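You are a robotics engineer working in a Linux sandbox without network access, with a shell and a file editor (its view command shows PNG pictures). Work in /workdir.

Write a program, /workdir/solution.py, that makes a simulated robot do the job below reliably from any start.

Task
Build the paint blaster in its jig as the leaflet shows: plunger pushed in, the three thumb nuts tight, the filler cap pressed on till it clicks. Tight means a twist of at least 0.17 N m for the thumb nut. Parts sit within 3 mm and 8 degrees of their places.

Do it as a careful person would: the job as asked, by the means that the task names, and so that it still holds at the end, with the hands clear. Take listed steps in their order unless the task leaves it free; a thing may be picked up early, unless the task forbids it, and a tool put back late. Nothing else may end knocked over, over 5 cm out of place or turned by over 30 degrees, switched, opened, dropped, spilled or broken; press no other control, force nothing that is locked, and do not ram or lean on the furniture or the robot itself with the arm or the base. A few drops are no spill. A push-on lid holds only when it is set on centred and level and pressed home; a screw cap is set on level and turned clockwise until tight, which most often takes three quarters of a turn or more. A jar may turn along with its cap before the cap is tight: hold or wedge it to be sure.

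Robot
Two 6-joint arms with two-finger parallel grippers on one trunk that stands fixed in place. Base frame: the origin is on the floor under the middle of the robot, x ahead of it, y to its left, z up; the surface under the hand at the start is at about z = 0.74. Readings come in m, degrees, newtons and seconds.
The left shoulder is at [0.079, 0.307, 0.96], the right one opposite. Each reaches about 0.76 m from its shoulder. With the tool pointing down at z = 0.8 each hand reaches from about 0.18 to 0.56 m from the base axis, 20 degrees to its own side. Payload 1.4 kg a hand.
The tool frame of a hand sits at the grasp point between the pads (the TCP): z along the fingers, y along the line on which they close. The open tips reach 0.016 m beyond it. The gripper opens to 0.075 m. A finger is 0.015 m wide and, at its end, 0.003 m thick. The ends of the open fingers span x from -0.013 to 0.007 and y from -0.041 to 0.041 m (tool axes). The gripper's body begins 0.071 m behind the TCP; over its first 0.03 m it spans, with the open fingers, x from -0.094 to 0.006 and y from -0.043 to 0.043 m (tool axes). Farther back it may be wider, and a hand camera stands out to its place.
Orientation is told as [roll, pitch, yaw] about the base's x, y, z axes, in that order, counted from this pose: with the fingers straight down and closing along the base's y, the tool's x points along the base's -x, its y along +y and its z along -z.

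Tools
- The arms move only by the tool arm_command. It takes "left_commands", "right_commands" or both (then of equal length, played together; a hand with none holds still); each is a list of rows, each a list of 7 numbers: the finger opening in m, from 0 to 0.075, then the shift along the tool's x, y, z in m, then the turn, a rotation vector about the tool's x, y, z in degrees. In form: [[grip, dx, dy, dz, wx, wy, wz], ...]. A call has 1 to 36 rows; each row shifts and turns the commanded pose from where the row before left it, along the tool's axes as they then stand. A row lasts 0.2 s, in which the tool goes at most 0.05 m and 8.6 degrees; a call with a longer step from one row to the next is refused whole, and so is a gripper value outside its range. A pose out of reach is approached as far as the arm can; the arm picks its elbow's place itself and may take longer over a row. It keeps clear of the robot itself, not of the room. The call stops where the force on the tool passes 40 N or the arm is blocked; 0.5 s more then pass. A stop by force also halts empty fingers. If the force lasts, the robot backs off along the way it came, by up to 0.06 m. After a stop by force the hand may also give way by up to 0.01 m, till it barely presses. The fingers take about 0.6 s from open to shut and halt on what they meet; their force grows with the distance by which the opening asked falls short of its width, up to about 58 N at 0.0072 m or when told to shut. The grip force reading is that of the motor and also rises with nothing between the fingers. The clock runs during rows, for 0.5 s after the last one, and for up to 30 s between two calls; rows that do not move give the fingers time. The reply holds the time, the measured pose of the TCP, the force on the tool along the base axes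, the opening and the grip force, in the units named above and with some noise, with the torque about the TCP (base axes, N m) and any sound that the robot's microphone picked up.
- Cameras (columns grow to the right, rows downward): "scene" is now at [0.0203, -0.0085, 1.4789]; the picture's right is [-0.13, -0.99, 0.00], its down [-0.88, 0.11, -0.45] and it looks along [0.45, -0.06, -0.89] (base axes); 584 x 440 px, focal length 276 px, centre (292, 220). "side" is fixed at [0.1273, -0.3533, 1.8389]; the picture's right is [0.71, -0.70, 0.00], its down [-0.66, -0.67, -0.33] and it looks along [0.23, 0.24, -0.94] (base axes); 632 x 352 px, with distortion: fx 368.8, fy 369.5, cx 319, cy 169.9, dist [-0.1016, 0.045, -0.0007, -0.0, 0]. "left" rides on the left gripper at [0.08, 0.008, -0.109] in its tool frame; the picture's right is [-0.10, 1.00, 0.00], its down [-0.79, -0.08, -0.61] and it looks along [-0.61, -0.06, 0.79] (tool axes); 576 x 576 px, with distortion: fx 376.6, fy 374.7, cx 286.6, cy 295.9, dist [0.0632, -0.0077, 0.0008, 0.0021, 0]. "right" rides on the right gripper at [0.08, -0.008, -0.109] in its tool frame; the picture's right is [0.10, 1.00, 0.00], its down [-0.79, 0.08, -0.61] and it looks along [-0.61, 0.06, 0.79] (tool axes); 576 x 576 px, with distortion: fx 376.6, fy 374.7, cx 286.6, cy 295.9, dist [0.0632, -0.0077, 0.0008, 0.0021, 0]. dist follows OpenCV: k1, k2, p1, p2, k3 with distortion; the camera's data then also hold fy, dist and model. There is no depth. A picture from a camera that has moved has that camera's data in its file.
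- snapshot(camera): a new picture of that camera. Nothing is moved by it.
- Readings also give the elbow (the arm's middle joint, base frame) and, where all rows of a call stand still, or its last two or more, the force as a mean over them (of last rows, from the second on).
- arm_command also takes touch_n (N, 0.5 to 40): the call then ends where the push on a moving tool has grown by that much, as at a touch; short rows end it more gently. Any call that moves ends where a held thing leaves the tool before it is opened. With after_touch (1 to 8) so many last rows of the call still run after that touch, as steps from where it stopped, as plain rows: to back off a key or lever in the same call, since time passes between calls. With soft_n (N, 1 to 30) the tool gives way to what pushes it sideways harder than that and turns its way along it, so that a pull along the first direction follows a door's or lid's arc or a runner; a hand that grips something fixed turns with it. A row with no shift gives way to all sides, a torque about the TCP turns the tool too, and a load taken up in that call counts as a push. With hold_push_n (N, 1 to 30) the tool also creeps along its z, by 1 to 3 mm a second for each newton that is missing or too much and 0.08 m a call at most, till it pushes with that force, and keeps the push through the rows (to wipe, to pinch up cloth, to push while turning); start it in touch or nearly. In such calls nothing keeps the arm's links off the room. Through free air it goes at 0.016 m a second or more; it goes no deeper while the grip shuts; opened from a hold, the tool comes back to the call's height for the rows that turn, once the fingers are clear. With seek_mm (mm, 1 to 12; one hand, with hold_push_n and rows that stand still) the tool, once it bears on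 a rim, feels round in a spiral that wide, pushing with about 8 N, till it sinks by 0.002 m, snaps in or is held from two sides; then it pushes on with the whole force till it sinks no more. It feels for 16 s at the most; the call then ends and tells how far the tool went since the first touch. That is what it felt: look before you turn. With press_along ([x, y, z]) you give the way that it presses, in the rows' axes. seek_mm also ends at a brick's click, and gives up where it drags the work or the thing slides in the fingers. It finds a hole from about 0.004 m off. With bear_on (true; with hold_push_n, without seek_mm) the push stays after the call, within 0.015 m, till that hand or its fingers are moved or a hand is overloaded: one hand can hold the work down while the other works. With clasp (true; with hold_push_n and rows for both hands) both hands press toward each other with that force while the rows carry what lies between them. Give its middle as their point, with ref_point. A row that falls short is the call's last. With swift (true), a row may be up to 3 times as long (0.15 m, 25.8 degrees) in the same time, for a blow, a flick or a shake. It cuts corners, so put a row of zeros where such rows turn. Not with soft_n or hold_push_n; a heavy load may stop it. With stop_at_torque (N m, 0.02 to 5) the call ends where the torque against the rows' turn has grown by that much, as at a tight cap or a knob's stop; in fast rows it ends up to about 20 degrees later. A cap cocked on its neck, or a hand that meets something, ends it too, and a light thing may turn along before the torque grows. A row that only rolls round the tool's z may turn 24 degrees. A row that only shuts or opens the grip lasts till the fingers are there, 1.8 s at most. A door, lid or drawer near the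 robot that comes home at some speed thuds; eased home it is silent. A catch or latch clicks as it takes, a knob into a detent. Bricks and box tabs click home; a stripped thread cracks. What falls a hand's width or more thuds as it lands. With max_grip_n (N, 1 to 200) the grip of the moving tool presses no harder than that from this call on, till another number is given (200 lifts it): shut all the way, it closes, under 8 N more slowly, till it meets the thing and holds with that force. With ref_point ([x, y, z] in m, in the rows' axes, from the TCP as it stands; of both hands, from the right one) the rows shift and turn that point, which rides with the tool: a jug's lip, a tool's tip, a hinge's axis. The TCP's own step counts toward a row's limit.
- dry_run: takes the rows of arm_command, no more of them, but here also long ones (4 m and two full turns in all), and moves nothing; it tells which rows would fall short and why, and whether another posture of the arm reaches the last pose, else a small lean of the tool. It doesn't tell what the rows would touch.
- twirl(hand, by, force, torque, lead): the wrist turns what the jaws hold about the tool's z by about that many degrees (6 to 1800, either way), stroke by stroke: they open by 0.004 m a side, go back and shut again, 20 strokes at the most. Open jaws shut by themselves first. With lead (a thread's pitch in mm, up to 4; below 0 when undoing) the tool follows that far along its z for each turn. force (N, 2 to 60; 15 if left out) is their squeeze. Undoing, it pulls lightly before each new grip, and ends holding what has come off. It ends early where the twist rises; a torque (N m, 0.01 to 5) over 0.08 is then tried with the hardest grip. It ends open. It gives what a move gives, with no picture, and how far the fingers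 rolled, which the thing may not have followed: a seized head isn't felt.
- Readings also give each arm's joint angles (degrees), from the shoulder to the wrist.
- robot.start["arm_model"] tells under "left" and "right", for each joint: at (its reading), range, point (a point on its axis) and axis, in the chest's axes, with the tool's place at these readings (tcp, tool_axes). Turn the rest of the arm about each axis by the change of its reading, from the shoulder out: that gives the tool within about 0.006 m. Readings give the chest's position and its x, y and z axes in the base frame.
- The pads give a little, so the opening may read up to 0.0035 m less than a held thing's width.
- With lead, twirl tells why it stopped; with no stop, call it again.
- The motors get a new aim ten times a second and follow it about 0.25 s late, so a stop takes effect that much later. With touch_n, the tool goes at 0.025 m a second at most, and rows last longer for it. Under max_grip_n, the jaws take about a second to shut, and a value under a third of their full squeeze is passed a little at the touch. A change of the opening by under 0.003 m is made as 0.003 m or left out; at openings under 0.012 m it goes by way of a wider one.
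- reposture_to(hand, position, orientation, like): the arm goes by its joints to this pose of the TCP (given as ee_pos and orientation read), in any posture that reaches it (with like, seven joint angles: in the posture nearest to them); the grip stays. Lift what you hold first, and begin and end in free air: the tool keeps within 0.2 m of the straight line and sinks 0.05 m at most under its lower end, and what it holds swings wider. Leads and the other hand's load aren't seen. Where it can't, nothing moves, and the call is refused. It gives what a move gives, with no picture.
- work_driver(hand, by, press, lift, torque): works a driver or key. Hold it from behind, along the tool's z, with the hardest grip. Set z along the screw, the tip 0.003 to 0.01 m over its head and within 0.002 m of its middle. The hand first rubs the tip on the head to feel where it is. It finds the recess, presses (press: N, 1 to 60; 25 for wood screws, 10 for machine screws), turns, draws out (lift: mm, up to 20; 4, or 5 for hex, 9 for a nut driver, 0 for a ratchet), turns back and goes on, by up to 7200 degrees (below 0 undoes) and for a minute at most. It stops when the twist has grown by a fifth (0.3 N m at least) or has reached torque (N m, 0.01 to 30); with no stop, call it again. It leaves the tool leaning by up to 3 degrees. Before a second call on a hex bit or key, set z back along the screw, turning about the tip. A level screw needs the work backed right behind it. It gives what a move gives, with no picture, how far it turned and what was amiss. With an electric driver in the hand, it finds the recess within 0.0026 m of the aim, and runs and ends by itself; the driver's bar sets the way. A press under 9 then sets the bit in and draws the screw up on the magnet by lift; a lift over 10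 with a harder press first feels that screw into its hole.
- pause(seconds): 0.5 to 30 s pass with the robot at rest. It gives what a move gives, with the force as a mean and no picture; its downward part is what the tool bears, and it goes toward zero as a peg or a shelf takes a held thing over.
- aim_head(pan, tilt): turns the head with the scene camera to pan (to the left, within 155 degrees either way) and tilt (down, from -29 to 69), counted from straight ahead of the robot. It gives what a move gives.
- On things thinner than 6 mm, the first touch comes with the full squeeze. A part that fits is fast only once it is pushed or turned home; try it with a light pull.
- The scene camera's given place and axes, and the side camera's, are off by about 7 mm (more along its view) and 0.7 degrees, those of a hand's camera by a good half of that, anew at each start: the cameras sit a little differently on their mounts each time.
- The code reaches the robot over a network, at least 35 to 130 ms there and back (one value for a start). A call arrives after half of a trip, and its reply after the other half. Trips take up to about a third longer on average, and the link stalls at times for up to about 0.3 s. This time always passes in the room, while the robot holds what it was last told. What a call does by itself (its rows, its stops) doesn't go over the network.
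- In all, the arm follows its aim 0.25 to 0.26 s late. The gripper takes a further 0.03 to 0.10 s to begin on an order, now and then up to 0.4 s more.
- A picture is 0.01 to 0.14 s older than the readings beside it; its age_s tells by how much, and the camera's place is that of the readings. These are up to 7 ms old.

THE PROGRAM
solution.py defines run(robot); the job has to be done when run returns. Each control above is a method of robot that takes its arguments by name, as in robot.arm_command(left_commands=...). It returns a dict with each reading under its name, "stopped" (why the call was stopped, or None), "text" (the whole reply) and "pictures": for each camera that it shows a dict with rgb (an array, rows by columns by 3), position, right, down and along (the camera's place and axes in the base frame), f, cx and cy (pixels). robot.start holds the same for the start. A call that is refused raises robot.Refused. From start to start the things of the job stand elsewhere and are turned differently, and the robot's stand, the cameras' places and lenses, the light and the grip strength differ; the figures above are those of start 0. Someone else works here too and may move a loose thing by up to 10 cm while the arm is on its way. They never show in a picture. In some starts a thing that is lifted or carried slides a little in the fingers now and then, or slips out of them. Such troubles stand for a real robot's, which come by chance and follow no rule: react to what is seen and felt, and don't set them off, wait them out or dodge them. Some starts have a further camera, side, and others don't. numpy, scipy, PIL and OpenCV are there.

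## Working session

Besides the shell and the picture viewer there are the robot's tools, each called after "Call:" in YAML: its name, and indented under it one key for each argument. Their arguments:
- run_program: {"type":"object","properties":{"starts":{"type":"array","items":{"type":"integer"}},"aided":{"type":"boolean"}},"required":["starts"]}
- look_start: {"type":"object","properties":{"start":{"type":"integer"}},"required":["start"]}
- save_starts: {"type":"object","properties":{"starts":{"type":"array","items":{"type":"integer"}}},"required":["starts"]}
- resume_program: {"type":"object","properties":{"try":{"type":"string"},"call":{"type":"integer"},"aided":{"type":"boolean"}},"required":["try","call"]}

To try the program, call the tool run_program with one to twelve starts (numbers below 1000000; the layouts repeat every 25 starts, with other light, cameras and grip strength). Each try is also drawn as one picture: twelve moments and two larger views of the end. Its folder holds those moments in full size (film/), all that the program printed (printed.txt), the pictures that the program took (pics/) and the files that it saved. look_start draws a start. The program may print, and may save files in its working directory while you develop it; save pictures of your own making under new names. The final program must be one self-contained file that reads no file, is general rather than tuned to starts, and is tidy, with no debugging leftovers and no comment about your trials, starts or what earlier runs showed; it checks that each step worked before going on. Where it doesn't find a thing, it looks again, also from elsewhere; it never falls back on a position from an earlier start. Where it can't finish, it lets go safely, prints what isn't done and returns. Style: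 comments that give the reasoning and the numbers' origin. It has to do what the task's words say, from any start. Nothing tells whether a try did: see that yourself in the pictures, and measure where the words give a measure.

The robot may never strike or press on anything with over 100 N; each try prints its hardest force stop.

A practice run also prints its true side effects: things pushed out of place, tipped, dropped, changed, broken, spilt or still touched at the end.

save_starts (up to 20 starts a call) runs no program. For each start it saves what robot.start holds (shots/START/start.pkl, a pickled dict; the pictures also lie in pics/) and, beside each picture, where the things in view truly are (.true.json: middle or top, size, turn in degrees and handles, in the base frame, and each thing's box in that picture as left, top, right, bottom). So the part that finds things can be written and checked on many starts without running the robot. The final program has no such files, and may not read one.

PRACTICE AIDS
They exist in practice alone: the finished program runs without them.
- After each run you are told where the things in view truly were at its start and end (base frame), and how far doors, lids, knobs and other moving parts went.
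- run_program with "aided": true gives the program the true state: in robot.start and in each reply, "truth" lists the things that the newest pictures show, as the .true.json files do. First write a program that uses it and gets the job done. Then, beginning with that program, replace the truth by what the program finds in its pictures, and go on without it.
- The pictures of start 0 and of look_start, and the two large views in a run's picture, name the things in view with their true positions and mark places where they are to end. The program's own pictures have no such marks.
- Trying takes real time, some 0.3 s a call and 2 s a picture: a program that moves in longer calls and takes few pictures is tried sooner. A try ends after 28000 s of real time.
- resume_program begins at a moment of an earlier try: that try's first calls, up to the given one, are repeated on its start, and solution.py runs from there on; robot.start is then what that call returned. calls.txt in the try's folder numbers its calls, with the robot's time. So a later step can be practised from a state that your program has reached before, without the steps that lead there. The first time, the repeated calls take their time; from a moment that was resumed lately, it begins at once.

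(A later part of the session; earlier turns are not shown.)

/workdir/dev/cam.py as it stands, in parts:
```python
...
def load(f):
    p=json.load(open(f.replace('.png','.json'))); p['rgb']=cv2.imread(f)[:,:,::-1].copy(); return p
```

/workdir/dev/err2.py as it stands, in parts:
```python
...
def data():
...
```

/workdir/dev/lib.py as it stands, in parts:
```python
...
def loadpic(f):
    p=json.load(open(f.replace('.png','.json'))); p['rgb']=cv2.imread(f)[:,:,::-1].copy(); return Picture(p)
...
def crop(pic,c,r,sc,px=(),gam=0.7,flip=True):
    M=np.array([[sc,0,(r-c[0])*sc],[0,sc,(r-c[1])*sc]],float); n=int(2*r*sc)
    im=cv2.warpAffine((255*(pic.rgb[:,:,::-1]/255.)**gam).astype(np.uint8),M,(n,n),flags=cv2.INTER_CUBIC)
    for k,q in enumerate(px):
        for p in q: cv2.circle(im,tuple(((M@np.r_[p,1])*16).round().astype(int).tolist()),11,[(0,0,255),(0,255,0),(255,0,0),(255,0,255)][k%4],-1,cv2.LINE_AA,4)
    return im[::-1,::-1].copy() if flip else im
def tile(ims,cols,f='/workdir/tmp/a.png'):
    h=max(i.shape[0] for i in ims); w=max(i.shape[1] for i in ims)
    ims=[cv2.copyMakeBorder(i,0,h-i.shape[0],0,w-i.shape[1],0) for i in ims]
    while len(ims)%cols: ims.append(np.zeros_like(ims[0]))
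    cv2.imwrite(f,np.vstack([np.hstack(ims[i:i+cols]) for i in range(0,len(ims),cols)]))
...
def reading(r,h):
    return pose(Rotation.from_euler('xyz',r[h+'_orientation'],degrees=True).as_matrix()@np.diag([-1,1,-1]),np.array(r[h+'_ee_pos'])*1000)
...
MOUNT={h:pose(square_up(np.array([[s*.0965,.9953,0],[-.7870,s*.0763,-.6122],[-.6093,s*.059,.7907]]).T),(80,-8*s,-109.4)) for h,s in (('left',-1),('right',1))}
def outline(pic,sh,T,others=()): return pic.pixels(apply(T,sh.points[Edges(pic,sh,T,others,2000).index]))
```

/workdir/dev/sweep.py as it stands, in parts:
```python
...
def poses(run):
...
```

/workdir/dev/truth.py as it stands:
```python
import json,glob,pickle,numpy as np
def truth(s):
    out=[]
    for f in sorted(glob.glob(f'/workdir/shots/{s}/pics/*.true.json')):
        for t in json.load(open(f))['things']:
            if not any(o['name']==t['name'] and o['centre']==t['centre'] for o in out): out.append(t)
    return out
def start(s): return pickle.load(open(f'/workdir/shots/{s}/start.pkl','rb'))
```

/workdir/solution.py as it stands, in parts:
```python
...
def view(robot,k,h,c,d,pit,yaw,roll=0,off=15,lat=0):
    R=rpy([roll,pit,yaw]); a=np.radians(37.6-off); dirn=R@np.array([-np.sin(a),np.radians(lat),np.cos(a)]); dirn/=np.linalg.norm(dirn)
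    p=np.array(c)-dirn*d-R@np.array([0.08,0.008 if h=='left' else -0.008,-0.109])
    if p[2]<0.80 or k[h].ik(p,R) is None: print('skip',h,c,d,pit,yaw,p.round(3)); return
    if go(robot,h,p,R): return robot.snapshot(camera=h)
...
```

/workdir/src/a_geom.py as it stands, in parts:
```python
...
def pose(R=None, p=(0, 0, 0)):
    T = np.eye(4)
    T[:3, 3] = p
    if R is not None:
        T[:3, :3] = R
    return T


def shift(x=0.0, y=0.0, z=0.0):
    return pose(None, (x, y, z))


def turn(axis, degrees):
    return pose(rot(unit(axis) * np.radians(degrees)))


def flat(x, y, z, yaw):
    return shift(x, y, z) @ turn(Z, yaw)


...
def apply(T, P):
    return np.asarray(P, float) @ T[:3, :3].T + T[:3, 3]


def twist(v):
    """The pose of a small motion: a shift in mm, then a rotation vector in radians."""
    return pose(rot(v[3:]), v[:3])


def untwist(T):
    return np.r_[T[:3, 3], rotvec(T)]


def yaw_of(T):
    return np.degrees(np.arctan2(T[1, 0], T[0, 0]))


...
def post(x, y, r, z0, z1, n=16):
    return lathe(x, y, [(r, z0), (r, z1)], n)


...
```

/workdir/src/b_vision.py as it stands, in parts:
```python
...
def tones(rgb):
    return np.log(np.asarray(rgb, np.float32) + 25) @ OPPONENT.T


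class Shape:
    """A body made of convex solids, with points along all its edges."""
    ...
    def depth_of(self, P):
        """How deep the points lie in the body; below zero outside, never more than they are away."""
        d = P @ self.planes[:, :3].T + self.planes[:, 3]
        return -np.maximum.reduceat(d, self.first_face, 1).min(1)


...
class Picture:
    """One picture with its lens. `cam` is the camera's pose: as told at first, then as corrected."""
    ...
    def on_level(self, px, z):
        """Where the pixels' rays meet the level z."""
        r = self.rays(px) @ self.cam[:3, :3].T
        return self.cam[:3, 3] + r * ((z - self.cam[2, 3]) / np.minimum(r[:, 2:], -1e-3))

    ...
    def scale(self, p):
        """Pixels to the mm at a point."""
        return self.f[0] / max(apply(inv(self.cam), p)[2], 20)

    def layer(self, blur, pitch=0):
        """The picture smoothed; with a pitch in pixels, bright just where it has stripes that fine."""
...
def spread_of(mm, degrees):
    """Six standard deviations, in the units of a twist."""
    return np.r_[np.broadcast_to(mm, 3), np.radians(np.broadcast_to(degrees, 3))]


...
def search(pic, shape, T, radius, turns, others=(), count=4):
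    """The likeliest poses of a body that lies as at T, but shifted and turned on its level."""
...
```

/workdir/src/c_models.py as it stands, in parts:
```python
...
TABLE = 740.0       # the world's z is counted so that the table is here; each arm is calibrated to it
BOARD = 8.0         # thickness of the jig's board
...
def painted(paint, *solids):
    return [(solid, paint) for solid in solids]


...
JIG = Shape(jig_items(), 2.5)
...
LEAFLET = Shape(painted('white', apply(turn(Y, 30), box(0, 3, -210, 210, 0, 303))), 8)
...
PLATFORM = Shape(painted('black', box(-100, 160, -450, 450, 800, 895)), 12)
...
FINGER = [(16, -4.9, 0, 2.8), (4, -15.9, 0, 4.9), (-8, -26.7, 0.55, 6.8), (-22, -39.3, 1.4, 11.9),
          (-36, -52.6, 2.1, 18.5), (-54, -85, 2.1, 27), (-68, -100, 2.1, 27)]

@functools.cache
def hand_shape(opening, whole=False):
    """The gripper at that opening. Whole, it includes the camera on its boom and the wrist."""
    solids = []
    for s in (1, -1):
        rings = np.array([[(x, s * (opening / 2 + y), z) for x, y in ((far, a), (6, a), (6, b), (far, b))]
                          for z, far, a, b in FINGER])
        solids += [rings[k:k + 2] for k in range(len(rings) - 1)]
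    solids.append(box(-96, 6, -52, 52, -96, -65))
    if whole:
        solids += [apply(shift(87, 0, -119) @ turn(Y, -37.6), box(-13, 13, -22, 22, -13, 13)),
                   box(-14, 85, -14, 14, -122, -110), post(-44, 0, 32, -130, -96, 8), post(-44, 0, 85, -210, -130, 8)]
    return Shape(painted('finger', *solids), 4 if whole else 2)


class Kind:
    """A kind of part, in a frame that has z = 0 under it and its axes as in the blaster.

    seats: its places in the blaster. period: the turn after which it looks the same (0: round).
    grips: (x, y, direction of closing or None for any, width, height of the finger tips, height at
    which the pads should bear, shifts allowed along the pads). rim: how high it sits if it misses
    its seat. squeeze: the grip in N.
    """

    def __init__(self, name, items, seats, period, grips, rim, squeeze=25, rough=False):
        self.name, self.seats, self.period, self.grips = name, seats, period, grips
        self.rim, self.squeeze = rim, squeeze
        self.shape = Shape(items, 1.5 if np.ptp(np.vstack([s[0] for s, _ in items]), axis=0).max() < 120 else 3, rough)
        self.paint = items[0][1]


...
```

```bash
cd /workdir; cat > src/d_arm.py <<'EOF'
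# ---------------------------------------------------------------------------------------------
# The arms. Link lengths and joint ranges are those of robot.start['arm_model']; both arms are
# alike once the joints are counted the same way round.
# ---------------------------------------------------------------------------------------------
UPPER, FORE, BEND = 264.0, 252.24, 13.76      # the elbow is straight when it reads BEND degrees
FLIP = pose(np.diag([-1.0, 1.0, -1.0]))       # the tool's axes when the fingers point straight down
WRIST_TO_TOOL = shift(-44, 0, -166.3) @ FLIP
# The joints keep 5 degrees off their stops, and the elbow 16 off the straight, where it loses control.
LOWEST, HIGHEST = np.array([(-110, -83, 30, -83, -83, -113), (110, 113, 170, 83, 83, 113)], float)
WIDE = 75.0         # the widest opening
CRUISE = TABLE + 72     # the studs end 52 above the table; hand and load travel 20 higher
# What the readings don't know: joint offsets (degrees), the place of the arm's foot (mm), the
# camera's seat (mm, radians) and the play in the gears (degrees), which is new after every move.
ERROR_SPREAD = np.r_[[3.0] * 6, [12.0] * 3, spread_of(4.5, 0.45), [0.16] * 6]
OFFSETS, FOOT, SEAT, PLAY = slice(0, 6), slice(6, 9), slice(9, 15), slice(15, 21)


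def forward(q):
    """The tool's pose, seen from the arm's foot, for six joint angles in degrees."""
    return (turn(Z, q[0]) @ shift(20) @ turn(Y, q[1]) @ shift(z=UPPER) @ turn(Y, q[2] - 90) @ shift(245, 0, 60)
            @ turn(Y, q[3] - 90) @ shift(z=-74) @ turn(X, q[4]) @ turn(Z, q[5]) @ WRIST_TO_TOOL)


def inverse(T):
    """The joint angles with the elbow up. Out of reach, the elbow comes out bent backward."""
    W = T @ inv(WRIST_TO_TOOL)
    swing = np.degrees(np.arctan2(W[1, 3], W[0, 3]))
    W = turn(Z, -swing) @ W
    pitch = np.arctan2(W[0, 2], W[2, 2])
    out, up = W[0, 3] + 74 * np.sin(pitch) - 20, W[2, 3] + 74 * np.cos(pitch)
    c = (out ** 2 + up ** 2 - UPPER ** 2 - FORE ** 2) / (2 * UPPER * FORE)
    elbow = np.arccos(max(c, -1)) if c < 1 else 1 - c
    lean = np.arctan2(out, up) - np.arctan2(FORE * np.sin(elbow), UPPER + FORE * np.cos(elbow))
    q = np.degrees([0, lean, elbow, pitch - lean - elbow, -np.arcsin(W[1, 2]), np.arctan2(W[1, 0], W[1, 1])])
    return q + (swing, 0, BEND, 180 - BEND, 0, 0)


def eased(poses, mm, degrees):
    """Poses along a path, at most that far apart, which start and end slowly."""
    steps = np.array([untwist(inv(A) @ B) for A, B in zip(poses, poses[1:])])
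    length = np.maximum(np.linalg.norm(steps[:, :3], axis=1) / mm,
                        np.degrees(np.linalg.norm(steps[:, 3:], axis=1)) / degrees) + 1e-6
    t = np.linspace(0, 1, int(1.5 * length.sum()) + 2)[1:]
    at = np.interp(t * t * (3 - 2 * t) * length.sum(), np.r_[0, np.cumsum(length)], np.arange(len(poses)))
    index = np.minimum(at.astype(int), len(steps) - 1)
    return [poses[i] @ twist(steps[i] * (s - i)) for i, s in zip(index, at)]


class Arm:
    """One arm with its camera. It takes and gives true poses in the world, and learns its own errors."""

    def __init__(self, robot, name):
        self.robot, self.name = robot, name
        self.side = 1 if name == 'left' else -1
        self.foot = np.array(robot.start['chest position']) * 1000 + (60, 300 * self.side, 0)
        self.errors, self.doubt = np.zeros(len(ERROR_SPREAD)), np.diag(ERROR_SPREAD ** 2)
        self.opening = WIDE
        self.take(robot.start)
        self.told_seat = inv(self.read) @ Picture(robot.start['pictures'][name]).told

    def take(self, reply):
        turned = Rotation.from_euler('xyz', reply[self.name + '_orientation'], degrees=True).as_matrix()
        self.read = pose(turned, np.array(reply[self.name + '_ee_pos']) * 1000) @ FLIP
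        self.width = reply[self.name + '_gripper_width'] * 1000
        self.stopped = reply['stopped']

    def placed(self, read, errors):
        q = inverse(shift(*-self.foot) @ read) + errors[OFFSETS] + errors[PLAY]
        return shift(*self.foot + errors[FOOT]) @ forward(q)

    @property
    def tool(self):
        return self.placed(self.read, self.errors)

    def seat(self, errors=None):
        """The camera's pose in the tool frame."""
        return self.told_seat @ twist((self.errors if errors is None else errors)[SEAT])

    def joints(self, T):
        """What the joints read when the tool truly is at T."""
        return inverse(shift(*-self.foot - self.errors[FOOT]) @ T) - self.errors[OFFSETS] - self.errors[PLAY]

    def slack(self, T):
        """Degrees that the joints have to spare at T; below zero it is out of reach."""
        q = self.joints(T)
        return min((q - LOWEST).min(), (HIGHEST - q).min())

    def reading_at(self, T):
        return shift(*self.foot) @ forward(self.joints(T))

    def camera_at(self, read, errors):
        return self.placed(read, errors) @ self.seat(errors)

    def learn(self, predict, seen, cover):
        """Iterated Kalman step: a pose that `predict` tells from the errors was seen, with that covariance."""
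        x, probes = self.errors, np.diag(ERROR_SPREAD * 1e-4)
        for _ in range(3):
            back = inv(predict(x))
            H = np.array([untwist(back @ predict(x + e)) for e in probes]).T / probes.diagonal()
            gain = self.doubt @ H.T @ np.linalg.inv(H @ self.doubt @ H.T + cover)
            x = self.errors + gain @ (untwist(back @ seen) + H @ (x - self.errors))
        self.errors, self.doubt = x, self.doubt - gain @ H @ self.doubt

    def loosen(self, share):
        """After a move, that share of the play is unknown again."""
        keep = np.ones(len(self.errors))
        keep[PLAY] = np.sqrt(1 - share)
        self.errors = self.errors * keep
        self.doubt = self.doubt * np.outer(keep, keep) + np.diag((1 - keep ** 2) * ERROR_SPREAD ** 2)

    def send(self, rows, **options):
        """Runs rows of (shift in mm, turn in radians). Gives False if the robot stopped them."""
        rows = [[self.opening / 1000, *(r[:3] / 1000).tolist(), *np.degrees(r[3:]).tolist()] for r in np.array(rows)]
        for k in range(0, len(rows), 36):
            self.take(self.robot.arm_command(**{self.name + '_commands': rows[k:k + 36]}, **options))
            if self.stopped:
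                return False
        return True

    def move(self, *legs, mm=40.0, degrees=8.0, **options):
        """Moves through the legs, each a pose or a list of poses, and comes to rest after each.

        Rows count from the last command, not from the reading, so the sag that lies between the
        two is carried along and needs no model.
        """
        path = [self.read]
        for leg in legs:
            path += eased([path[-1]] + [self.reading_at(T) for T in np.reshape(leg, (-1, 4, 4))], mm, degrees)
        return self.send([untwist(inv(A) @ B) for A, B in zip(path, path[1:])], **options)

    def fingers(self, opening, **options):
        self.opening = float(np.clip(opening, 0, WIDE))
        self.send(np.zeros((3, 6)), **options)

    def snapshot(self):
        pic = Picture(self.robot.snapshot(camera=self.name)['pictures'][self.name])
        # The camera's told place is the newest reading, and with more digits.
        self.read = pic.told @ inv(self.told_seat)
        pic.cam = self.camera_at(self.read, self.errors)
        return pic
EOF
python - <<'EOF'
import re
p='/workdir/src/c_models.py'; s=open(p).read()
print(s.count('hand_shape'))
EOF
cat > dev/t.py <<'EOF'
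from lib import *
from truth import *
class R: pass
for s in (0,1,7):
    r=R(); r.start=start(s)
    for h in ('left','right'):
        a=Arm(r,h); q=a.joints(a.tool); print(q,r.start[h+'_joint angles'],gap(a.tool,a.read),untwist(inv(MOUNT[h])@a.told_seat)*[1,1,1,57,57,57])
print(json.load(open('../runs/007_start0/pics/060_right.json')))
t=time.time()
for i in range(100): a.tool
print(time.time()-t)
st,L=pickle.load(open('../runs/010_start10/log.pkl','rb'))
for n,a,r,p in L[:3]: print(n,a,r['text'])
EOF
cd dev; python t.py
```

```text
1
[ 21.05   5.98  95.1   78.35   0.1  -20.65] [-21.0, 5.9, 0.0, 95.2, 78.3, 90.1, -20.6] (np.float64(0.0034565665046417363), np.float64(2.058975042218422e-14)) [-0.09 -0.08 -0.53  0.04 -0.    0.16]
[ 7.06  1.83 94.66 83.64  0.52 -7.06] [7.1, 1.8, 0.0, 94.6, 83.6, 89.5, 7.1] (np.float64(0.003456566504507707), np.float64(1.716653748539266e-14)) [ 0.4  -0.36 -0.27  0.    0.05 -0.03]
[-46.55  21.5   82.41  75.67   0.29  46.35] [46.5, 21.6, 0.0, 82.3, 75.7, 90.3, 46.3] (np.float64(0.00345656650454745), np.float64(1.0357516515651838e-14)) [ 0.07  0.77 -0.3  -0.01 -0.14  0.13]
[-51.6    2.42 105.67  71.51  -0.31  51.5 ] [-51.6, 2.4, 0.0, 105.7, 71.5, 90.3, -51.5] (np.float64(0.0034565665045645944), np.float64(1.5222541594306924e-14)) [ 0.62 -0.2   0.05 -0.07 -0.05  0.06]
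[-43.96  16.91  80.49  82.39  -0.36  43.76] [44.0, 17.0, 0.0, 80.4, 82.5, 89.6, 43.7] (np.float64(0.0034565665045767796), np.float64(8.415640888566448e-15)) [-0.24  0.4  -0.35 -0.03 -0.14 -0.01]
[ 11.72   7.29 100.38  71.72   0.49 -11.72] [11.7, 7.3, 0.0, 100.4, 71.7, 89.5, 11.7] (np.float64(0.003456566504633977), np.float64(1.2879541461110224e-14)) [-0.1   0.28  0.36 -0.03 -0.04 -0.11]
{'position': [0.2554, -0.1111, 0.9528], 'right': [-0.2573, 0.9659, -0.0287], 'down': [0.5114, 0.1613, 0.844], 'along': [0.8199, 0.2024, -0.5355], 'f': 376.6, 'cx': 286.6, 'cy': 295.9, 'fy': 374.7, 'dist': [0.0632, -0.0077, 0.0008, 0.0021, 0], 'model': 'radial', 'age_s': 0.013}
0.01382756233215332
reposture_to {'hand': 'left', 'position': [0.25, 0.45, 0.95], 'orientation': [0.0, 0.0, 0.0]} time_s: 1.3
left_ee_pos: [0.2503, 0.4508, 0.9495]
left_orientation: [0.3, 0.3, 0.2]
left_force: [3.0, 0.8, 1.2]
left_moment: [-0.05, 0.03, 0.03]
left_gripper_width: 0.0749
left_finger_force: 0.2
left_joint angles: [-32.5, 2.0, 0.0, 109.6, 68.5, 90.4, -32.3]
left_elbow: [0.0851, 0.316, 1.2241]
right_ee_pos: [0.3161, -0.1133, 0.9642]
right_orientation: [1.2, -1.0, 0.0]
right_force: [-0.1, 0.6, -0.4]
right_moment: [-0.01, -0.02, 0.0]
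right_gripper_width: 0.0749
right_finger_force: 0.0
right_joint angles: [31.7, 16.6, 0.0, 89.0, 73.0, 89.5, 31.6]
right_elbow: [0.141, -0.2499, 1.2131]
chest position: [-0.0, 0.0001, 0.9601]
chest axes: [[1.0, 0.0001, 0.0], [-0.0001, 1.0, 0.0], [0.0, 0.0, 1.0]]
head pan, tilt: [7.0, 63.3]
reposture_to {'hand': 'right', 'position': [0.25, -0.45, 0.95], 'orientation': [0.0, 0.0, 0.0]} time_s: 2.9
left_ee_pos: [0.2502, 0.4501, 0.9494]
left_orientation: [0.3, 0.4, 0.2]
left_force: [1.3, 1.4, 0.6]
left_moment: [-0.01, 0.01, 0.02]
left_gripper_width: 0.0749
left_finger_force: 0.1
left_joint angles: [-32.4, 2.0, 0.0, 109.6, 68.6, 90.4, -32.2]
left_elbow: [0.0851, 0.316, 1.2241]
right_ee_pos: [0.2504, -0.4521, 0.9499]
right_orientation: [-0.2, 0.2, -0.1]
right_force: [0.7, -0.3, 0.1]
right_moment: [0.0, 0.01, -0.01]
right_gripper_width: 0.0749
right_finger_force: 0.1
right_joint angles: [-32.8, 2.0, 0.0, 109.4, 68.6, 90.3, -32.7]
right_elbow: [0.0851, -0.316, 1.224]
chest position: [-0.0, 0.0001, 0.9601]
chest axes: [[1.0, -0.0001, 0.0], [0.0001, 1.0, 0.0], [0.0, 0.0, 1.0]]
head pan, tilt: [7.0, 63.3]
snapshot {'camera': 'scene'} taken
```

```bash
cd /workdir/dev; cat > t.py <<'EOF'
from lib import *
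for run in ('008_start1','008_start10','009_start4'):
    st,L=pickle.load(open(f'../runs/{run}/log.pkl','rb'))
    for h in ('left','right'):
        E=[untwist(inv(MOUNT[h])@inv(reading(r,h))@Picture(p[h]).told)*[1,1,1,57,57,57] for n,a,r,p in L if n=='snapshot' and a['camera']==h]
        E0=untwist(inv(MOUNT[h])@inv(reading(st,h))@Picture(st['pictures'][h]).told)*[1,1,1,57,57,57]
        if E: print(run,h,len(E),np.median(E,0),np.std(E,0),E0)
st,L=pickle.load(open('../runs/007_start0/log.pkl','rb'))
for n,a,r,p in L[:40]:
    if n=='arm_command': print(np.sum(a['right_commands'],0)[1:]*[1e3,1e3,1e3,1,1,1],len(a['right_commands']),np.array(r['right_ee_pos'])*1000,r['right_orientation'],r['right_force'])
    else: print(n,np.array(r['right_ee_pos'])*1000,r['right_orientation'])
EOF
python t.py
```

```text
008_start1 right 46 [ 0.48  0.04  0.11 -0.04 -0.04  0.04] [0.22 0.19 0.17 0.05 0.04 0.05] [ 0.62 -0.2   0.05 -0.07 -0.05  0.06]
008_start10 left 46 [-0.15  0.02 -0.59  0.05  0.05  0.06] [0.18 0.23 0.2  0.05 0.05 0.04] [ 0.03  0.1  -0.47  0.05 -0.01  0.07]
009_start4 left 9 [ 0.01 -0.65 -0.18 -0.02 -0.    0.05] [0.13 0.18 0.28 0.03 0.03 0.03] [ 0.21 -0.97 -0.61 -0.09 -0.   -0.02]
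009_start4 right 17 [ 0.19 -0.22 -0.1  -0.02  0.06 -0.07] [0.35 0.24 0.25 0.04 0.04 0.04] [-0.14 -0.77  0.03 -0.08  0.04 -0.06]
reposture_to [ 396.9 -201.4  878. ] [0.1, 0.9, 0.1]
[0. 0. 0. 0. 0. 0.] 1 [ 398.1 -201.2  878.6] [0.2, 0.7, 0.1] [-0.6, -0.3, -1.0]
[0. 0. 0. 0. 0. 0.] 1 [ 398.1 -201.2  878.6] [0.2, 0.7, 0.1] [-0.2, -0.5, -0.8]
[1. 0. 0. 0. 0. 0.] 1 [ 398.5 -201.   878.6] [0.2, 0.6, 0.1] [2.0, 0.6, -0.6]
[1. 0. 0. 0. 0. 0.] 1 [ 398.3 -200.8  878.4] [0.2, 0.6, 0.1] [1.2, -0.1, -0.6]
[1. 0. 0. 0. 0. 0.] 1 [ 396.2 -200.7  878.2] [0.2, 0.6, 0.1] [3.6, 0.9, -0.3]
[1. 0. 0. 0. 0. 0.] 1 [ 395.9 -200.3  878.1] [0.2, 0.7, 0.1] [2.0, -0.5, -0.7]
[1. 0. 0. 0. 0. 0.] 1 [ 394.2 -200.4  878.6] [0.2, 0.6, 0.1] [1.4, -0.4, 0.6]
[1. 0. 0. 0. 0. 0.] 1 [ 393.8 -200.5  878.3] [0.2, 0.6, 0.1] [4.1, 1.4, -0.3]
[-1.  0.  0.  0.  0.  0.] 1 [ 393.8 -200.2  878.2] [0.2, 0.6, 0.2] [0.3, -0.8, -0.2]
[-1.  0.  0.  0.  0.  0.] 1 [ 394.2 -199.9  878.5] [0.2, 0.5, 0.1] [-0.5, 0.9, -0.3]
[-1.  0.  0.  0.  0.  0.] 1 [ 394.7 -199.8  878.6] [0.2, 0.5, 0.1] [-0.9, -0.9, -0.3]
[-1.  0.  0.  0.  0.  0.] 1 [ 396.9 -199.5  880.4] [0.3, 0.1, 0.1] [-0.6, -0.1, -0.7]
[-1.  0.  0.  0.  0.  0.] 1 [ 398.1 -199.8  880.9] [0.3, 0.1, 0.1] [-3.4, -1.3, -1.4]
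[-1.  0.  0.  0.  0.  0.] 1 [ 398.9 -199.5  880.6] [0.4, 0.0, 0.1] [-3.3, -1.3, 0.9]
[0. 1. 0. 0. 0. 0.] 1 [ 399.9 -199.1  880.9] [0.4, -0.1, 0.1] [-2.6, -1.9, -0.8]
[0. 1. 0. 0. 0. 0.] 1 [ 399.9 -198.6  881. ] [0.4, -0.1, 0.1] [-1.3, -0.4, 0.1]
[0. 1. 0. 0. 0. 0.] 1 [ 399.5 -197.4  880.6] [0.4, 0.0, 0.1] [-1.9, -0.4, 0.1]
[0. 1. 0. 0. 0. 0.] 1 [ 399.4 -197.5  880.8] [0.4, 0.0, 0.1] [-0.2, -1.2, -0.1]
[0. 1. 0. 0. 0. 0.] 1 [ 399.2 -196.   880.7] [0.4, 0.0, 0.2] [-1.3, -1.0, -0.5]
[0. 1. 0. 0. 0. 0.] 1 [ 399.  -195.2  881.2] [0.4, 0.0, 0.2] [-0.3, 0.0, -0.5]
[ 0. -1.  0.  0.  0.  0.] 1 [ 400.  -195.6  881.1] [0.4, 0.0, 0.0] [-3.1, -0.5, -0.7]
[ 0. -1.  0.  0.  0.  0.] 1 [ 400.3 -195.2  881. ] [0.4, -0.1, 0.0] [-2.3, -1.0, -0.3]
[ 0. -1.  0.  0.  0.  0.] 1 [ 400.4 -195.6  881. ] [0.4, -0.1, 0.0] [-0.2, 0.4, -0.3]
[ 0. -1.  0.  0.  0.  0.] 1 [ 400.5 -195.9  881.2] [0.4, -0.1, -0.1] [-0.5, -1.0, -0.3]
[ 0. -1.  0.  0.  0.  0.] 1 [ 400.8 -196.6  880.9] [0.4, -0.1, -0.1] [-0.8, 0.2, 0.1]
[ 0. -1.  0.  0.  0.  0.] 1 [ 400.9 -197.5  881.1] [0.4, -0.1, -0.1] [-0.2, 0.0, 0.1]
[0. 0. 1. 0. 0. 0.] 1 [ 401.1 -198.2  881. ] [0.4, -0.1, -0.1] [0.7, -0.1, 1.1]
[0. 0. 1. 0. 0. 0.] 1 [ 400.7 -198.1  880.1] [0.4, -0.1, 0.0] [0.8, -0.3, 0.6]
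[0. 0. 1. 0. 0. 0.] 1 [ 399.6 -198.6  878.5] [0.3, 0.1, 0.0] [-0.5, -0.9, -0.2]
[0. 0. 1. 0. 0. 0.] 1 [ 399.6 -197.6  878.8] [0.4, 0.0, 0.2] [2.9, 1.3, -0.1]
[0. 0. 1. 0. 0. 0.] 1 [ 400.  -198.8  877.7] [0.3, 0.0, 0.0] [-0.3, -0.1, 0.6]
[0. 0. 1. 0. 0. 0.] 1 [ 399.6 -198.7  876.8] [0.3, 0.0, 0.0] [-0.2, 0.6, 1.1]
[ 0.  0. -1.  0.  0.  0.] 1 [ 399.5 -198.5  876.9] [0.3, 0.0, 0.0] [0.3, 0.1, -0.1]
[ 0.  0. -1.  0.  0.  0.] 1 [ 399.5 -199.   876.9] [0.3, 0.1, 0.0] [-2.3, -0.5, 0.0]
[ 0.  0. -1.  0.  0.  0.] 1 [ 399.6 -198.7  876.9] [0.3, 0.0, 0.0] [-1.3, -0.5, -0.4]
[ 0.  0. -1.  0.  0.  0.] 1 [ 399.9 -198.9  877.6] [0.3, 0.0, 0.0] [-1.3, -0.3, -0.6]
[ 0.  0. -1.  0.  0.  0.] 1 [ 399.8 -199.3  879. ] [0.3, 0.1, 0.0] [0.1, 1.2, -0.2]
[ 0.  0. -1.  0.  0.  0.] 1 [ 399.9 -198.8  879.7] [0.3, 0.1, 0.0] [2.1, 1.2, 0.2]
[20. 20. 20.  0.  0.  0.] 2 [ 379.7 -180.4  857.5] [0.2, 0.7, 0.1] [3.5, -0.1, -0.7]
```

```bash
cd /workdir; python - <<'EOF'
p='/workdir/src/c_models.py'; s=open(p).read()
a=s.index('@functools.cache'); b=s.index('class Kind:')
s=s[:a]+'''@functools.cache
def hand_shape(opening, pieces='fingers roots body wrist'):
    """The gripper at that opening in whole mm, or some pieces of it."""
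    solids = {'fingers': [], 'roots': [], 'body': [box(-96, 6, -52, 52, -96, -65)],
              'wrist': [apply(shift(87, 0, -119) @ turn(Y, -37.6), box(-13, 13, -22, 22, -13, 13)),
                        box(-14, 85, -14, 14, -122, -110), post(-44, 0, 32, -130, -96, 8),
                        post(-44, 0, 85, -210, -130, 8)]}
    for s in (1, -1):
        rings = np.array([[(x, s * (opening / 2 + y), z) for x, y in ((far, a), (6, a), (6, b), (far, b))]
                          for z, far, a, b in FINGER])
        for k in range(len(rings) - 1):
            solids['fingers' if k < 4 else 'roots'].append(rings[k:k + 2])
    return Shape(painted('finger', *[s for name in pieces.split() for s in solids[name]]),
                 4 if 'wrist' in pieces else 2)


'''+s[b:]
open(p,'w').write(s)
p='/workdir/src/d_arm.py'; s=open(p).read()
s=s.replace('''    def learn(self, predict, seen, cover):
        """Iterated Kalman step: a pose that `predict` tells from the errors was seen, with that covariance."""
        x, probes = self.errors, np.diag(ERROR_SPREAD * 1e-4)
        for _ in range(3):
            back = inv(predict(x))
            H = np.array([untwist(back @ predict(x + e)) for e in probes]).T / probes.diagonal()
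            gain = self.doubt @ H.T @ np.linalg.inv(H @ self.doubt @ H.T + cover)
            x = self.errors + gain @ (untwist(back @ seen) + H @ (x - self.errors))
''','''    def spread(self, predict):
        """The standard deviations of a pose that `predict` tells from the errors."""
        H = slopes_of(predict, self.errors)
        return np.sqrt((H @ self.doubt @ H.T).diagonal())

    def learn(self, predict, seen, cover):
        """Iterated Kalman step: such a pose was seen, with that covariance."""
        x = self.errors
        for _ in range(3):
            H = slopes_of(predict, x)
            gain = self.doubt @ H.T @ np.linalg.inv(H @ self.doubt @ H.T + cover)
            x = self.errors + gain @ (untwist(inv(predict(x)) @ seen) + H @ (x - self.errors))
''')
s=s.replace('''class Arm:''','''def slopes_of(predict, errors):
    back, probes = inv(predict(errors)), np.diag(ERROR_SPREAD * 1e-4)
    return np.array([untwist(back @ predict(errors + e)) for e in probes]).T / probes.diagonal()


def tool_at(p, yaw, lean=0.0, roll=0.0):
    """The tool at p with its camera behind it as seen along yaw, and the fingers leaning forward."""
    return flat(*p, yaw) @ turn(Y, -lean) @ turn(X, roll) @ FLIP


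class Arm:''')
s=s.replace('''    def camera_at(self, read, errors):
        return self.placed(read, errors) @ self.seat(errors)
''','''    def camera(self, errors):
        return self.placed(self.read, errors) @ self.seat(errors)

    def bearing(self, p):
        return np.degrees(np.arctan2(p[1] - self.foot[1], p[0] - self.foot[0]))

    def facing(self, swing, out, z, lean=0.0):
        """The tool that far out from the foot, with its wrist straight."""
        return tool_at(apply(flat(*self.foot[:2], z, swing), (out, 0, 0)), swing, lean)
''').replace('self.camera_at(self.read, self.errors)','self.camera(self.errors)')
open(p,'w').write(s)
EOF
cat > src/e_bench.py <<'EOF'
# ---------------------------------------------------------------------------------------------
# The bench: what stands where, how the hands get about, and how the jig calibrates them.
# ---------------------------------------------------------------------------------------------
class Failed(Exception):
    """A step that couldn't be done."""


class Part:
    def __init__(self, kind, T, score=0.0):
        self.kind, self.T, self.score, self.seated = kind, T, score, False

    @property
    def body(self):
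        return self.kind.shape, self.T

    @property
    def middle(self):
        return apply(self.T, self.kind.shape.middle)


def clearance(body, others):
    """About the least distance in mm from a body to the others, up to 30; below zero they overlap."""
    (shape, T), least = body, 30.0
    for other, B in others:
        M = inv(B) @ T
        if np.linalg.norm(apply(M, shape.middle) - other.middle) < shape.radius + other.radius + least:
            for inner, P in ((other, apply(M, shape.points)), (shape, apply(inv(M), other.points))):
                P = P[((P > inner.verts.min(0) - least) & (P < inner.verts.max(0) + least)).all(1)]
                if len(P):
                    least = min(least, max(-inner.depth_of(P).max(), -30.0))
                    if least <= 0:
                        return least
    return least


def lowest(bodies):
    return min(apply(T, shape.verts)[:, 2].min() for shape, T in bodies)


class Bench:
    def __init__(self, robot):
        self.robot = robot
        self.arms = [Arm(robot, 'left'), Arm(robot, 'right')]
        self.jig = None
        self.furniture = [(PLATFORM, np.eye(4))]
        self.parts = []

    def bodies(self, but=None):
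        """All that is known to lie on the table."""
        return [(JIG, self.jig)] + [p.body for p in self.parts if p is not but]

    def travel(self, arm, goal, load=None):
        """Up, across by the joints and down. A load is a shape with its pose in the tool frame."""
        def carried(T):
            return [(hand_shape(round(arm.width)), T)] + ([(load[0], T @ load[1])] if load else [])

        def raised(T):
            return shift(z=max(0.0, CRUISE - lowest(carried(T)))) @ T

        def across(*stops):
            q = [arm.joints(T) for T in stops]
            q = np.vstack([np.linspace(a, b, int(np.abs(b - a).max() / 5) + 2) for a, b in zip(q, q[1:])])
            return [raised(arm.placed(shift(*arm.foot) @ forward(v), arm.errors)) for v in q]

        up, over = raised(arm.tool), raised(goal)
        # Where the leaflet or the robot's plate is in the way, the hand goes by way of mid-air.
        ways = [[up, over]] + [[up] + [arm.facing(arm.bearing(T[:3, 3]), out, 930) for T in (up, over)] + [over]
                               for out in (380, 300)]
        for stops in ways:
            path = across(*stops)
            room = [min(clearance(b, self.furniture) for b in carried(T)) for T in path]
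            if min(room) >= min(20, room[0], room[-1]) - 1:
                break
        arm.loosen(1.0)
        return arm.move(*[leg for leg, far in ((up, gap(arm.tool, up)[0] > 1), (path, True),
                                               (goal, gap(goal, over)[0] > 1)) if far])

    def park(self, arm):
        """Folded and swung outward, the arm is clear of the other one and of the head's view."""
        goal = arm.facing(60 * arm.side, 235, 980)
        if gap(arm.tool, goal)[0] > 40:
            self.travel(arm, goal)

    def find_jig(self):
        """The jig's board is the largest patch of wood colour in the head's view."""
        for pan, tilt in ((None, None), (0, 55), (20, 60), (-20, 60)):
            if tilt:
                self.robot.aim_head(pan=pan, tilt=tilt)
            pic = Picture(self.robot.snapshot(camera='scene')['pictures']['scene'])
            hue = tones(pic.layer(0.6))[..., 1:]
            wood = np.linalg.norm(hue - tones(PAINTS['wood'][:3])[1:], axis=2) < 0.2
            wood = cv2.morphologyEx(wood.astype(np.uint8), cv2.MORPH_OPEN, np.ones((3, 3)))
            stats = cv2.connectedComponentsWithStats(wood)[2][1:]
            fits = []
            for x, y, w, h, _ in stats[np.argsort(-stats[:, 4])[:3]]:
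                # The muzzle points to the right, and the board's middle is at (120, 17) of the blaster.
                T = flat(*pic.on_level([(x + w / 2, y + h / 2)], TABLE + BOARD)[0], -90) @ shift(-120, -17.5)
                fits += search(pic, JIG, T, 35, np.arange(-9, 10, 3), count=2)
            best = max(fits, key=lambda f: f.score, default=None)
            if best and best.score > 0.28:
                self.jig = flat(*best.T[:2, 3], TABLE + BOARD, yaw_of(best.T))
                # The leaflet stands behind the jig and faces the robot.
                T = self.jig @ flat(105, 275, -BOARD, 90)
                fits = search(pic, LEAFLET, T, 70, np.arange(-12, 13, 2))
                self.furniture.append((LEAFLET, max(fits, key=lambda f: f.score).T))
                return
        raise Failed('the jig is not in sight')

    def hand_in(self, arm, pic, pieces='fingers roots body'):
        return hand_shape(round(arm.width), pieces), pic.cam @ inv(arm.seat())

    def fix_camera(self, arm, pic):
        """Learns where the camera sits on the hand from the outline of the fingers."""
        shape, T = self.hand_in(arm, pic, 'fingers')
        spread = arm.spread(arm.seat)
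        fit = Fit(pic, shape, T, 2 * spread + spread_of(0.3, 0.05), 24 if spread.max() > 1.5 else 3.5,
                  [self.hand_in(arm, pic, 'roots body')], pic.cam)
        if fit.score > 0.6:
            # The model of the fingers is good to some tenths of a mm, however often they are seen.
            cover = np.linalg.inv(fit.info + np.diag(spread_of(20, 3) ** -2.0)) * 4 + np.diag(spread_of(0.3, 0.05) ** 2)
            arm.learn(arm.seat, inv(fit.T) @ pic.cam, cover)
            pic.cam = arm.camera(arm.errors)
        return fit

    def fix(self, arm, pic, held=()):
        """Learns from the jig where the camera truly is. Gives False if the jig doesn't show well."""
        others = [self.hand_in(arm, pic), *held] + [p.body for p in self.parts if p.seated]
        spread = arm.spread(arm.camera)
        reach = pic.f[0] * np.linalg.norm(spread[3:]) + pic.scale(self.jig[:3, 3]) * np.linalg.norm(spread[:3])
        spread = 2 * spread + spread_of(3, 0.7)

        def refined(T, reach):
            return Fit(pic, JIG, T, spread, reach, others, pic.cam, most=900)

        fit = refined(self.jig, min(6 + 1.5 * reach, 24))
        if fit.length < 300:
            return False
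        if fit.score < 0.5:
            guesses = search(pic, JIG, self.jig, 70 if reach > 20 else 20, np.arange(-9, 10, 3), others, 3)
            fit = max([fit] + [refined(g.T, 16) for g in guesses], key=lambda f: f.score)
        if fit.score < 0.36:
            return False
        cover = np.linalg.inv(fit.info + np.diag(spread_of(50, 8) ** -2.0)) * 4
        arm.learn(arm.camera, self.jig @ inv(fit.T) @ pic.cam, cover)
        pic.cam = arm.camera(arm.errors)
        return True

    def view_of(self, arm, p, distance, turns=(0, 30, -30, 60, -60), leans=(0, 15, 30, 45)):
        """A tool pose in reach that shows p in the picture's free half, or None."""
        for lean in leans:
            for angle in turns:
                T = tool_at((0, 0, 0), arm.bearing(p) + angle, lean)
                # The fingers begin 33 degrees off the tool's axis; the free half's middle is at 18.
                eye = arm.seat()[:3, 3] + distance * apply(turn(Y, -18), Z)
                T = shift(*p - apply(T, eye)) @ T
                hand = hand_shape(round(WIDE)), T
                if arm.slack(T) > 3 and lowest([hand]) > CRUISE and clearance(hand, self.furniture) > 25:
                    return T
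        return None
EOF
cat > dev/hooks.py <<'EOF'
# dev only: logging
import pickle as _pk, time as _tm
LOG=[]; PICS=[]
class Log:
    def __init__(s,robot): s.r=robot; s.start=robot.start; s.Refused=robot.Refused; s.n=0
    def __getattr__(s,n):
        f=getattr(s.r,n)
        def g(**k):
            s.n+=1; CUR['n']=s.n
            r=f(**k)
            for p in (r.get('pictures') or {}).values(): p['call']=s.n; p['camera']=k.get('camera')
            LOG.append(('call',s.n,n,k,{a:b for a,b in r.items() if a!='pictures'})); return r
        return g
CUR={'n':0}
_pi=Picture.__init__
def _pinit(self,data): _pi(self,data); self.call=data.get('call',0); self.name=data.get('camera')
Picture.__init__=_pinit
def note(*a): LOG.append(('note',CUR['n'])+a)
def save(): _pk.dump(LOG,open('log.pkl','wb'))
np.set_printoptions(precision=2,suppress=True,linewidth=170)
EOF
cat > dev/build.py <<'EOF'
import glob,sys
src=[open(f).read().rstrip('\n') for f in sorted(glob.glob('/workdir/src/*.py'))]
src+=[open('/workdir/dev/'+f).read() for f in sys.argv[1:]]
open('/workdir/solution.py','w').write('\n\n\n'.join(src)+'\n')
EOF
cat > dev/x_survey.py <<'EOF'
def run(robot):
    robot=Log(robot)
    try:
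        b=Bench(robot)
        for a in b.arms: b.park(a)
        b.find_jig(); note('jig',b.jig,b.furniture[1][1])
        c=apply(b.jig,(105,10,0))
        for a in b.arms:
            views=[b.view_of(a,c,d,(t,0.5*t,0)) for d,t in ((380,0),(260,75),(260,-75),(230,0))]
            views+=[a.facing(sw*a.side,out,z,lean) for sw,out,z,lean in ((-35,260,980,0),(0,260,980,0),(40,260,980,0),(30,430,950,8),(0,430,950,8),(-30,430,950,8))]
            for T in views:
                if T is None: print('no view'); continue
                b.travel(a,T); pic=a.snapshot(); c0=pic.cam
                f=b.fix_camera(a,pic); c1=pic.cam; ok=b.fix(a,pic)
                note('view',a.name,pic.call,a.read,a.width,c1,pic.cam,ok,f.score,a.errors.copy(),T)
            print(a.name,a.errors[:15],a.stopped)
            b.park(a)
    finally: save()
EOF
python dev/build.py hooks.py x_survey.py; python -c "import solution"
```

```text
(no output)
```

Call:
run_program:
  starts: [0,3]

```text
start 0: the program ran to its end; ended at 80 s after 45 calls; force stops 0; side effects: none; picture: runs/012_start0/film.png
truly, at the start (base frame, m): pump cylinder middle [0.588, -0.409, 0.754], turned 24.0 degrees; blaster plunger middle [0.611, 0.346, 0.754], turned -15.0 degrees; valve block middle [0.475, -0.384, 0.753], turned 169.0 degrees; blaster barrel middle [0.414, -0.397, 0.748], turned -111.0 degrees; nozzle middle [0.401, -0.601, 0.749], turned -147.0 degrees; blaster trigger middle [0.618, -0.057, 0.746], turned 73.0 degrees; trigger spring middle [0.623, -0.001, 0.746], turned -49.0 degrees; air chamber middle [0.616, -0.149, 0.753], turned -68.0 degrees; blaster tank middle [0.515, 0.153, 0.761], turned -11.0 degrees; blaster cover middle [0.347, 0.196, 0.754],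 turned -93.0 degrees; filler cap middle [0.288, -0.17, 0.746], turned -65.0 degrees; thumb nut middle [0.342, -0.365, 0.745], turned 109.0 degrees; thumb nut middle [0.28, -0.013, 0.745], turned -135.0 degrees; thumb nut middle [0.246, -0.43, 0.745], turned -69.0 degrees; studded blaster shell middle [0.425, -0.084, 0.771], turned -90.0 degrees; plunger rest middle [0.566, 0.318, 0.745], turned -113.0 degrees
truly, at the end (base frame, m): pump cylinder middle [0.588, -0.409, 0.754], turned 24.0 degrees; blaster plunger middle [0.611, 0.346, 0.754], turned -15.0 degrees; valve block middle [0.475, -0.384, 0.753], turned 169.0 degrees; blaster barrel middle [0.414, -0.397, 0.748], turned -111.0 degrees; nozzle middle [0.401, -0.601, 0.749], turned -147.0 degrees; blaster trigger middle [0.618, -0.057, 0.746], turned 73.0 degrees; trigger spring middle [0.623, -0.001, 0.746], turned -49.0 degrees; air chamber middle [0.616, -0.149, 0.753], turned -68.0 degrees; blaster tank middle [0.515, 0.153, 0.761], turned -11.0 degrees; blaster cover middle [0.347, 0.196, 0.754], turned -93.0 degrees; filler cap middle [0.288, -0.17, 0.746], turned -65.0 degrees; thumb nut middle [0.342, -0.365, 0.745], turned 109.0 degrees; thumb nut middle [0.28, -0.013, 0.745], turned -135.0 degrees; thumb nut middle [0.246, -0.43, 0.745], turned -69.0 degrees
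left [ -1.19  -0.8    3.93  -9.15   1.16   2.3  -13.93  14.7   19.11   0.9   -2.51   1.41   0.01  -0.     0.  ] None
right [-0.58 -0.23 -0.8  -1.43  0.3  -3.18 -3.09  1.4  -2.43  0.62 -0.57 -3.48 -0.   -0.   -0.  ] None

start 3: the program ran to its end; ended at 85 s after 45 calls; force stops 0; side effects: none; picture: runs/012_start3/film.png
truly, at the start (base frame, m): pump cylinder middle [0.647, -0.145, 0.754], turned 158.0 degrees; blaster plunger middle [0.725, 0.449, 0.749], turned 109.0 degrees; valve block middle [0.607, -0.334, 0.753], turned 121.0 degrees; blaster barrel middle [0.501, -0.291, 0.748], turned -148.0 degrees; nozzle middle [0.333, -0.1, 0.749], turned 129.0 degrees; blaster trigger middle [0.548, -0.125, 0.746], turned -161.0 degrees; trigger spring middle [0.542, 0.291, 0.746], turned 136.0 degrees; air chamber middle [0.47, -0.152, 0.753], turned 49.0 degrees; blaster tank middle [0.659, 0.294, 0.761], turned -93.0 degrees; blaster cover middle [0.425, 0.403, 0.754], turned 91.0 degrees; filler cap middle [0.351, -0.18, 0.746], turned -96.0 degrees; thumb nut middle [0.336, 0.125, 0.745], turned -83.0 degrees; thumb nut middle [0.344, 0.06, 0.745], turned -108.0 degrees; thumb nut middle [0.447, -0.099, 0.745], turned 173.0 degrees; studded blaster shell middle [0.475, 0.116, 0.771], turned -90.0 degrees; plunger rest middle [0.6, 0.465, 0.745], turned -90.0 degrees
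truly, at the end (base frame, m): pump cylinder middle [0.647, -0.145, 0.754], turned 158.0 degrees; blaster plunger middle [0.725, 0.449, 0.749], turned 109.0 degrees; valve block middle [0.607, -0.334, 0.753], turned 121.0 degrees; blaster barrel middle [0.501, -0.291, 0.748], turned -148.0 degrees; nozzle middle [0.333, -0.1, 0.749], turned 129.0 degrees; blaster trigger middle [0.548, -0.125, 0.746], turned -161.0 degrees; air chamber middle [0.47, -0.152, 0.753], turned 49.0 degrees; blaster tank middle [0.659, 0.294, 0.761], turned -93.0 degrees; blaster cover middle [0.425, 0.403, 0.754], turned 91.0 degrees; filler cap middle [0.351, -0.18, 0.746], turned -96.0 degrees; thumb nut middle [0.336, 0.125, 0.745], turned -83.0 degrees; thumb nut middle [0.344, 0.06, 0.745], turned -108.0 degrees; thumb nut middle [0.447, -0.099, 0.745], turned 173.0 degrees
left [-0.64  0.21  0.06 -0.55  1.37 -2.21 18.42 -4.29  3.43 -3.8   2.07  2.03 -0.    0.    0.  ] None
right [-0.12  0.78  0.52  1.38 -2.05 -0.12 22.72 -1.47  7.19 -1.47 -4.43  5.79 -0.    0.    0.  ] None
```

```bash
cd /workdir/dev; ls ../runs/012_start0/pics | tr '\n' ' '; head -8 ../runs/012_start0/calls.txt | cut -c1-200; cat >> lib.py <<'EOF'
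def runlog(run): return pickle.load(open(f'/workdir/runs/{run}/log.pkl','rb'))
def runpic(run,n,cam=None):
    p=loadpic(glob.glob(f'/workdir/runs/{run}/pics/{n:03d}_*.png')[0])
    if cam is not None: p.cam=cam
    return p
def label(im,t): cv2.putText(im,str(t),(4,16),0,0.5,(0,0,0),3); cv2.putText(im,str(t),(4,16),0,0.5,(255,255,255),1); return im
def whole(pic,px=(),sc=0.6,flip=True): return crop(pic,pic.size/2,pic.size[0]/2,sc,px,flip=flip)
EOF
cat > t.py <<'EOF'
from lib import *
run=sys.argv[1]; L=runlog(run); jig=[l for l in L if l[2]=='jig'][0][3]; ims=[]
for l in L:
    if l[2]=='view':
        _,_,_,h,n,read,w,c1,c2,ok,fs,err,T=l; p=runpic(run,n,c2)
        f=Fit(p,JIG,jig,spread_of(1,.2),2,frame=p.cam)
        print(h,n,ok,round(fs,2),round(f.score,2),round(f.length),np.array(gap(c1,c2)),err[:9])
        ims.append(label(whole(p,[outline(p,JIG,jig)[::3]],0.55),f'{h}{n} {ok}'))
tile(ims,5)
EOF
python t.py 012_start0
```

```text
000_left.json 000_left.png 000_right.json 000_right.png 000_scene.json 000_scene.png 000_side.json 000_side.png 004_scene.json 004_scene.png 007_left.json 007_left.png 009_left.json 009_left.png 011_left.json 011_left.png 014_left.json 014_left.png 016_left.json 016_left.png 019_left.json 019_left.png 021_left.json 021_left.png 023_left.json 023_left.png 026_left.json 026_left.png 028_left.json 028_left.png 032_right.json 032_right.png 035_right.json 035_right.png 038_right.json 038_right.png 040_right.json 040_right.png 043_right.json 043_right.png 045_right.json 045_right.png 047_right.json 047_right.png 050_right.json 050_right.png 052_right.json 052_right.png 055_right.json 055_right.png 1 3.0 s arm_command
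2 6.0 s arm_command
3 6.1 s snapshot
4 12.3 s arm_command
5 12.3 s snapshot
6 14.6 s arm_command
7 14.7 s snapshot
8 17.1 s arm_commandTraceback (most recent call last):
  File "/workdir/dev/t.py", line 5, in <module>
    _,_,_,h,n,read,w,c1,c2,ok,fs,err,T=l; p=runpic(run,n,c2)
                                            ~~~~~~^^^^^^^^^^
  File "/workdir/dev/lib.py", line 57, in runpic
    p=loadpic(glob.glob(f'/workdir/runs/{run}/pics/{n:03d}_*.png')[0])
              ~~~~~~~~~~~~~~~~~~~~~~~~~~~~~~~~~~~~~~~~~~~~~~~~~~~~^^^
IndexError: list index out of range
```

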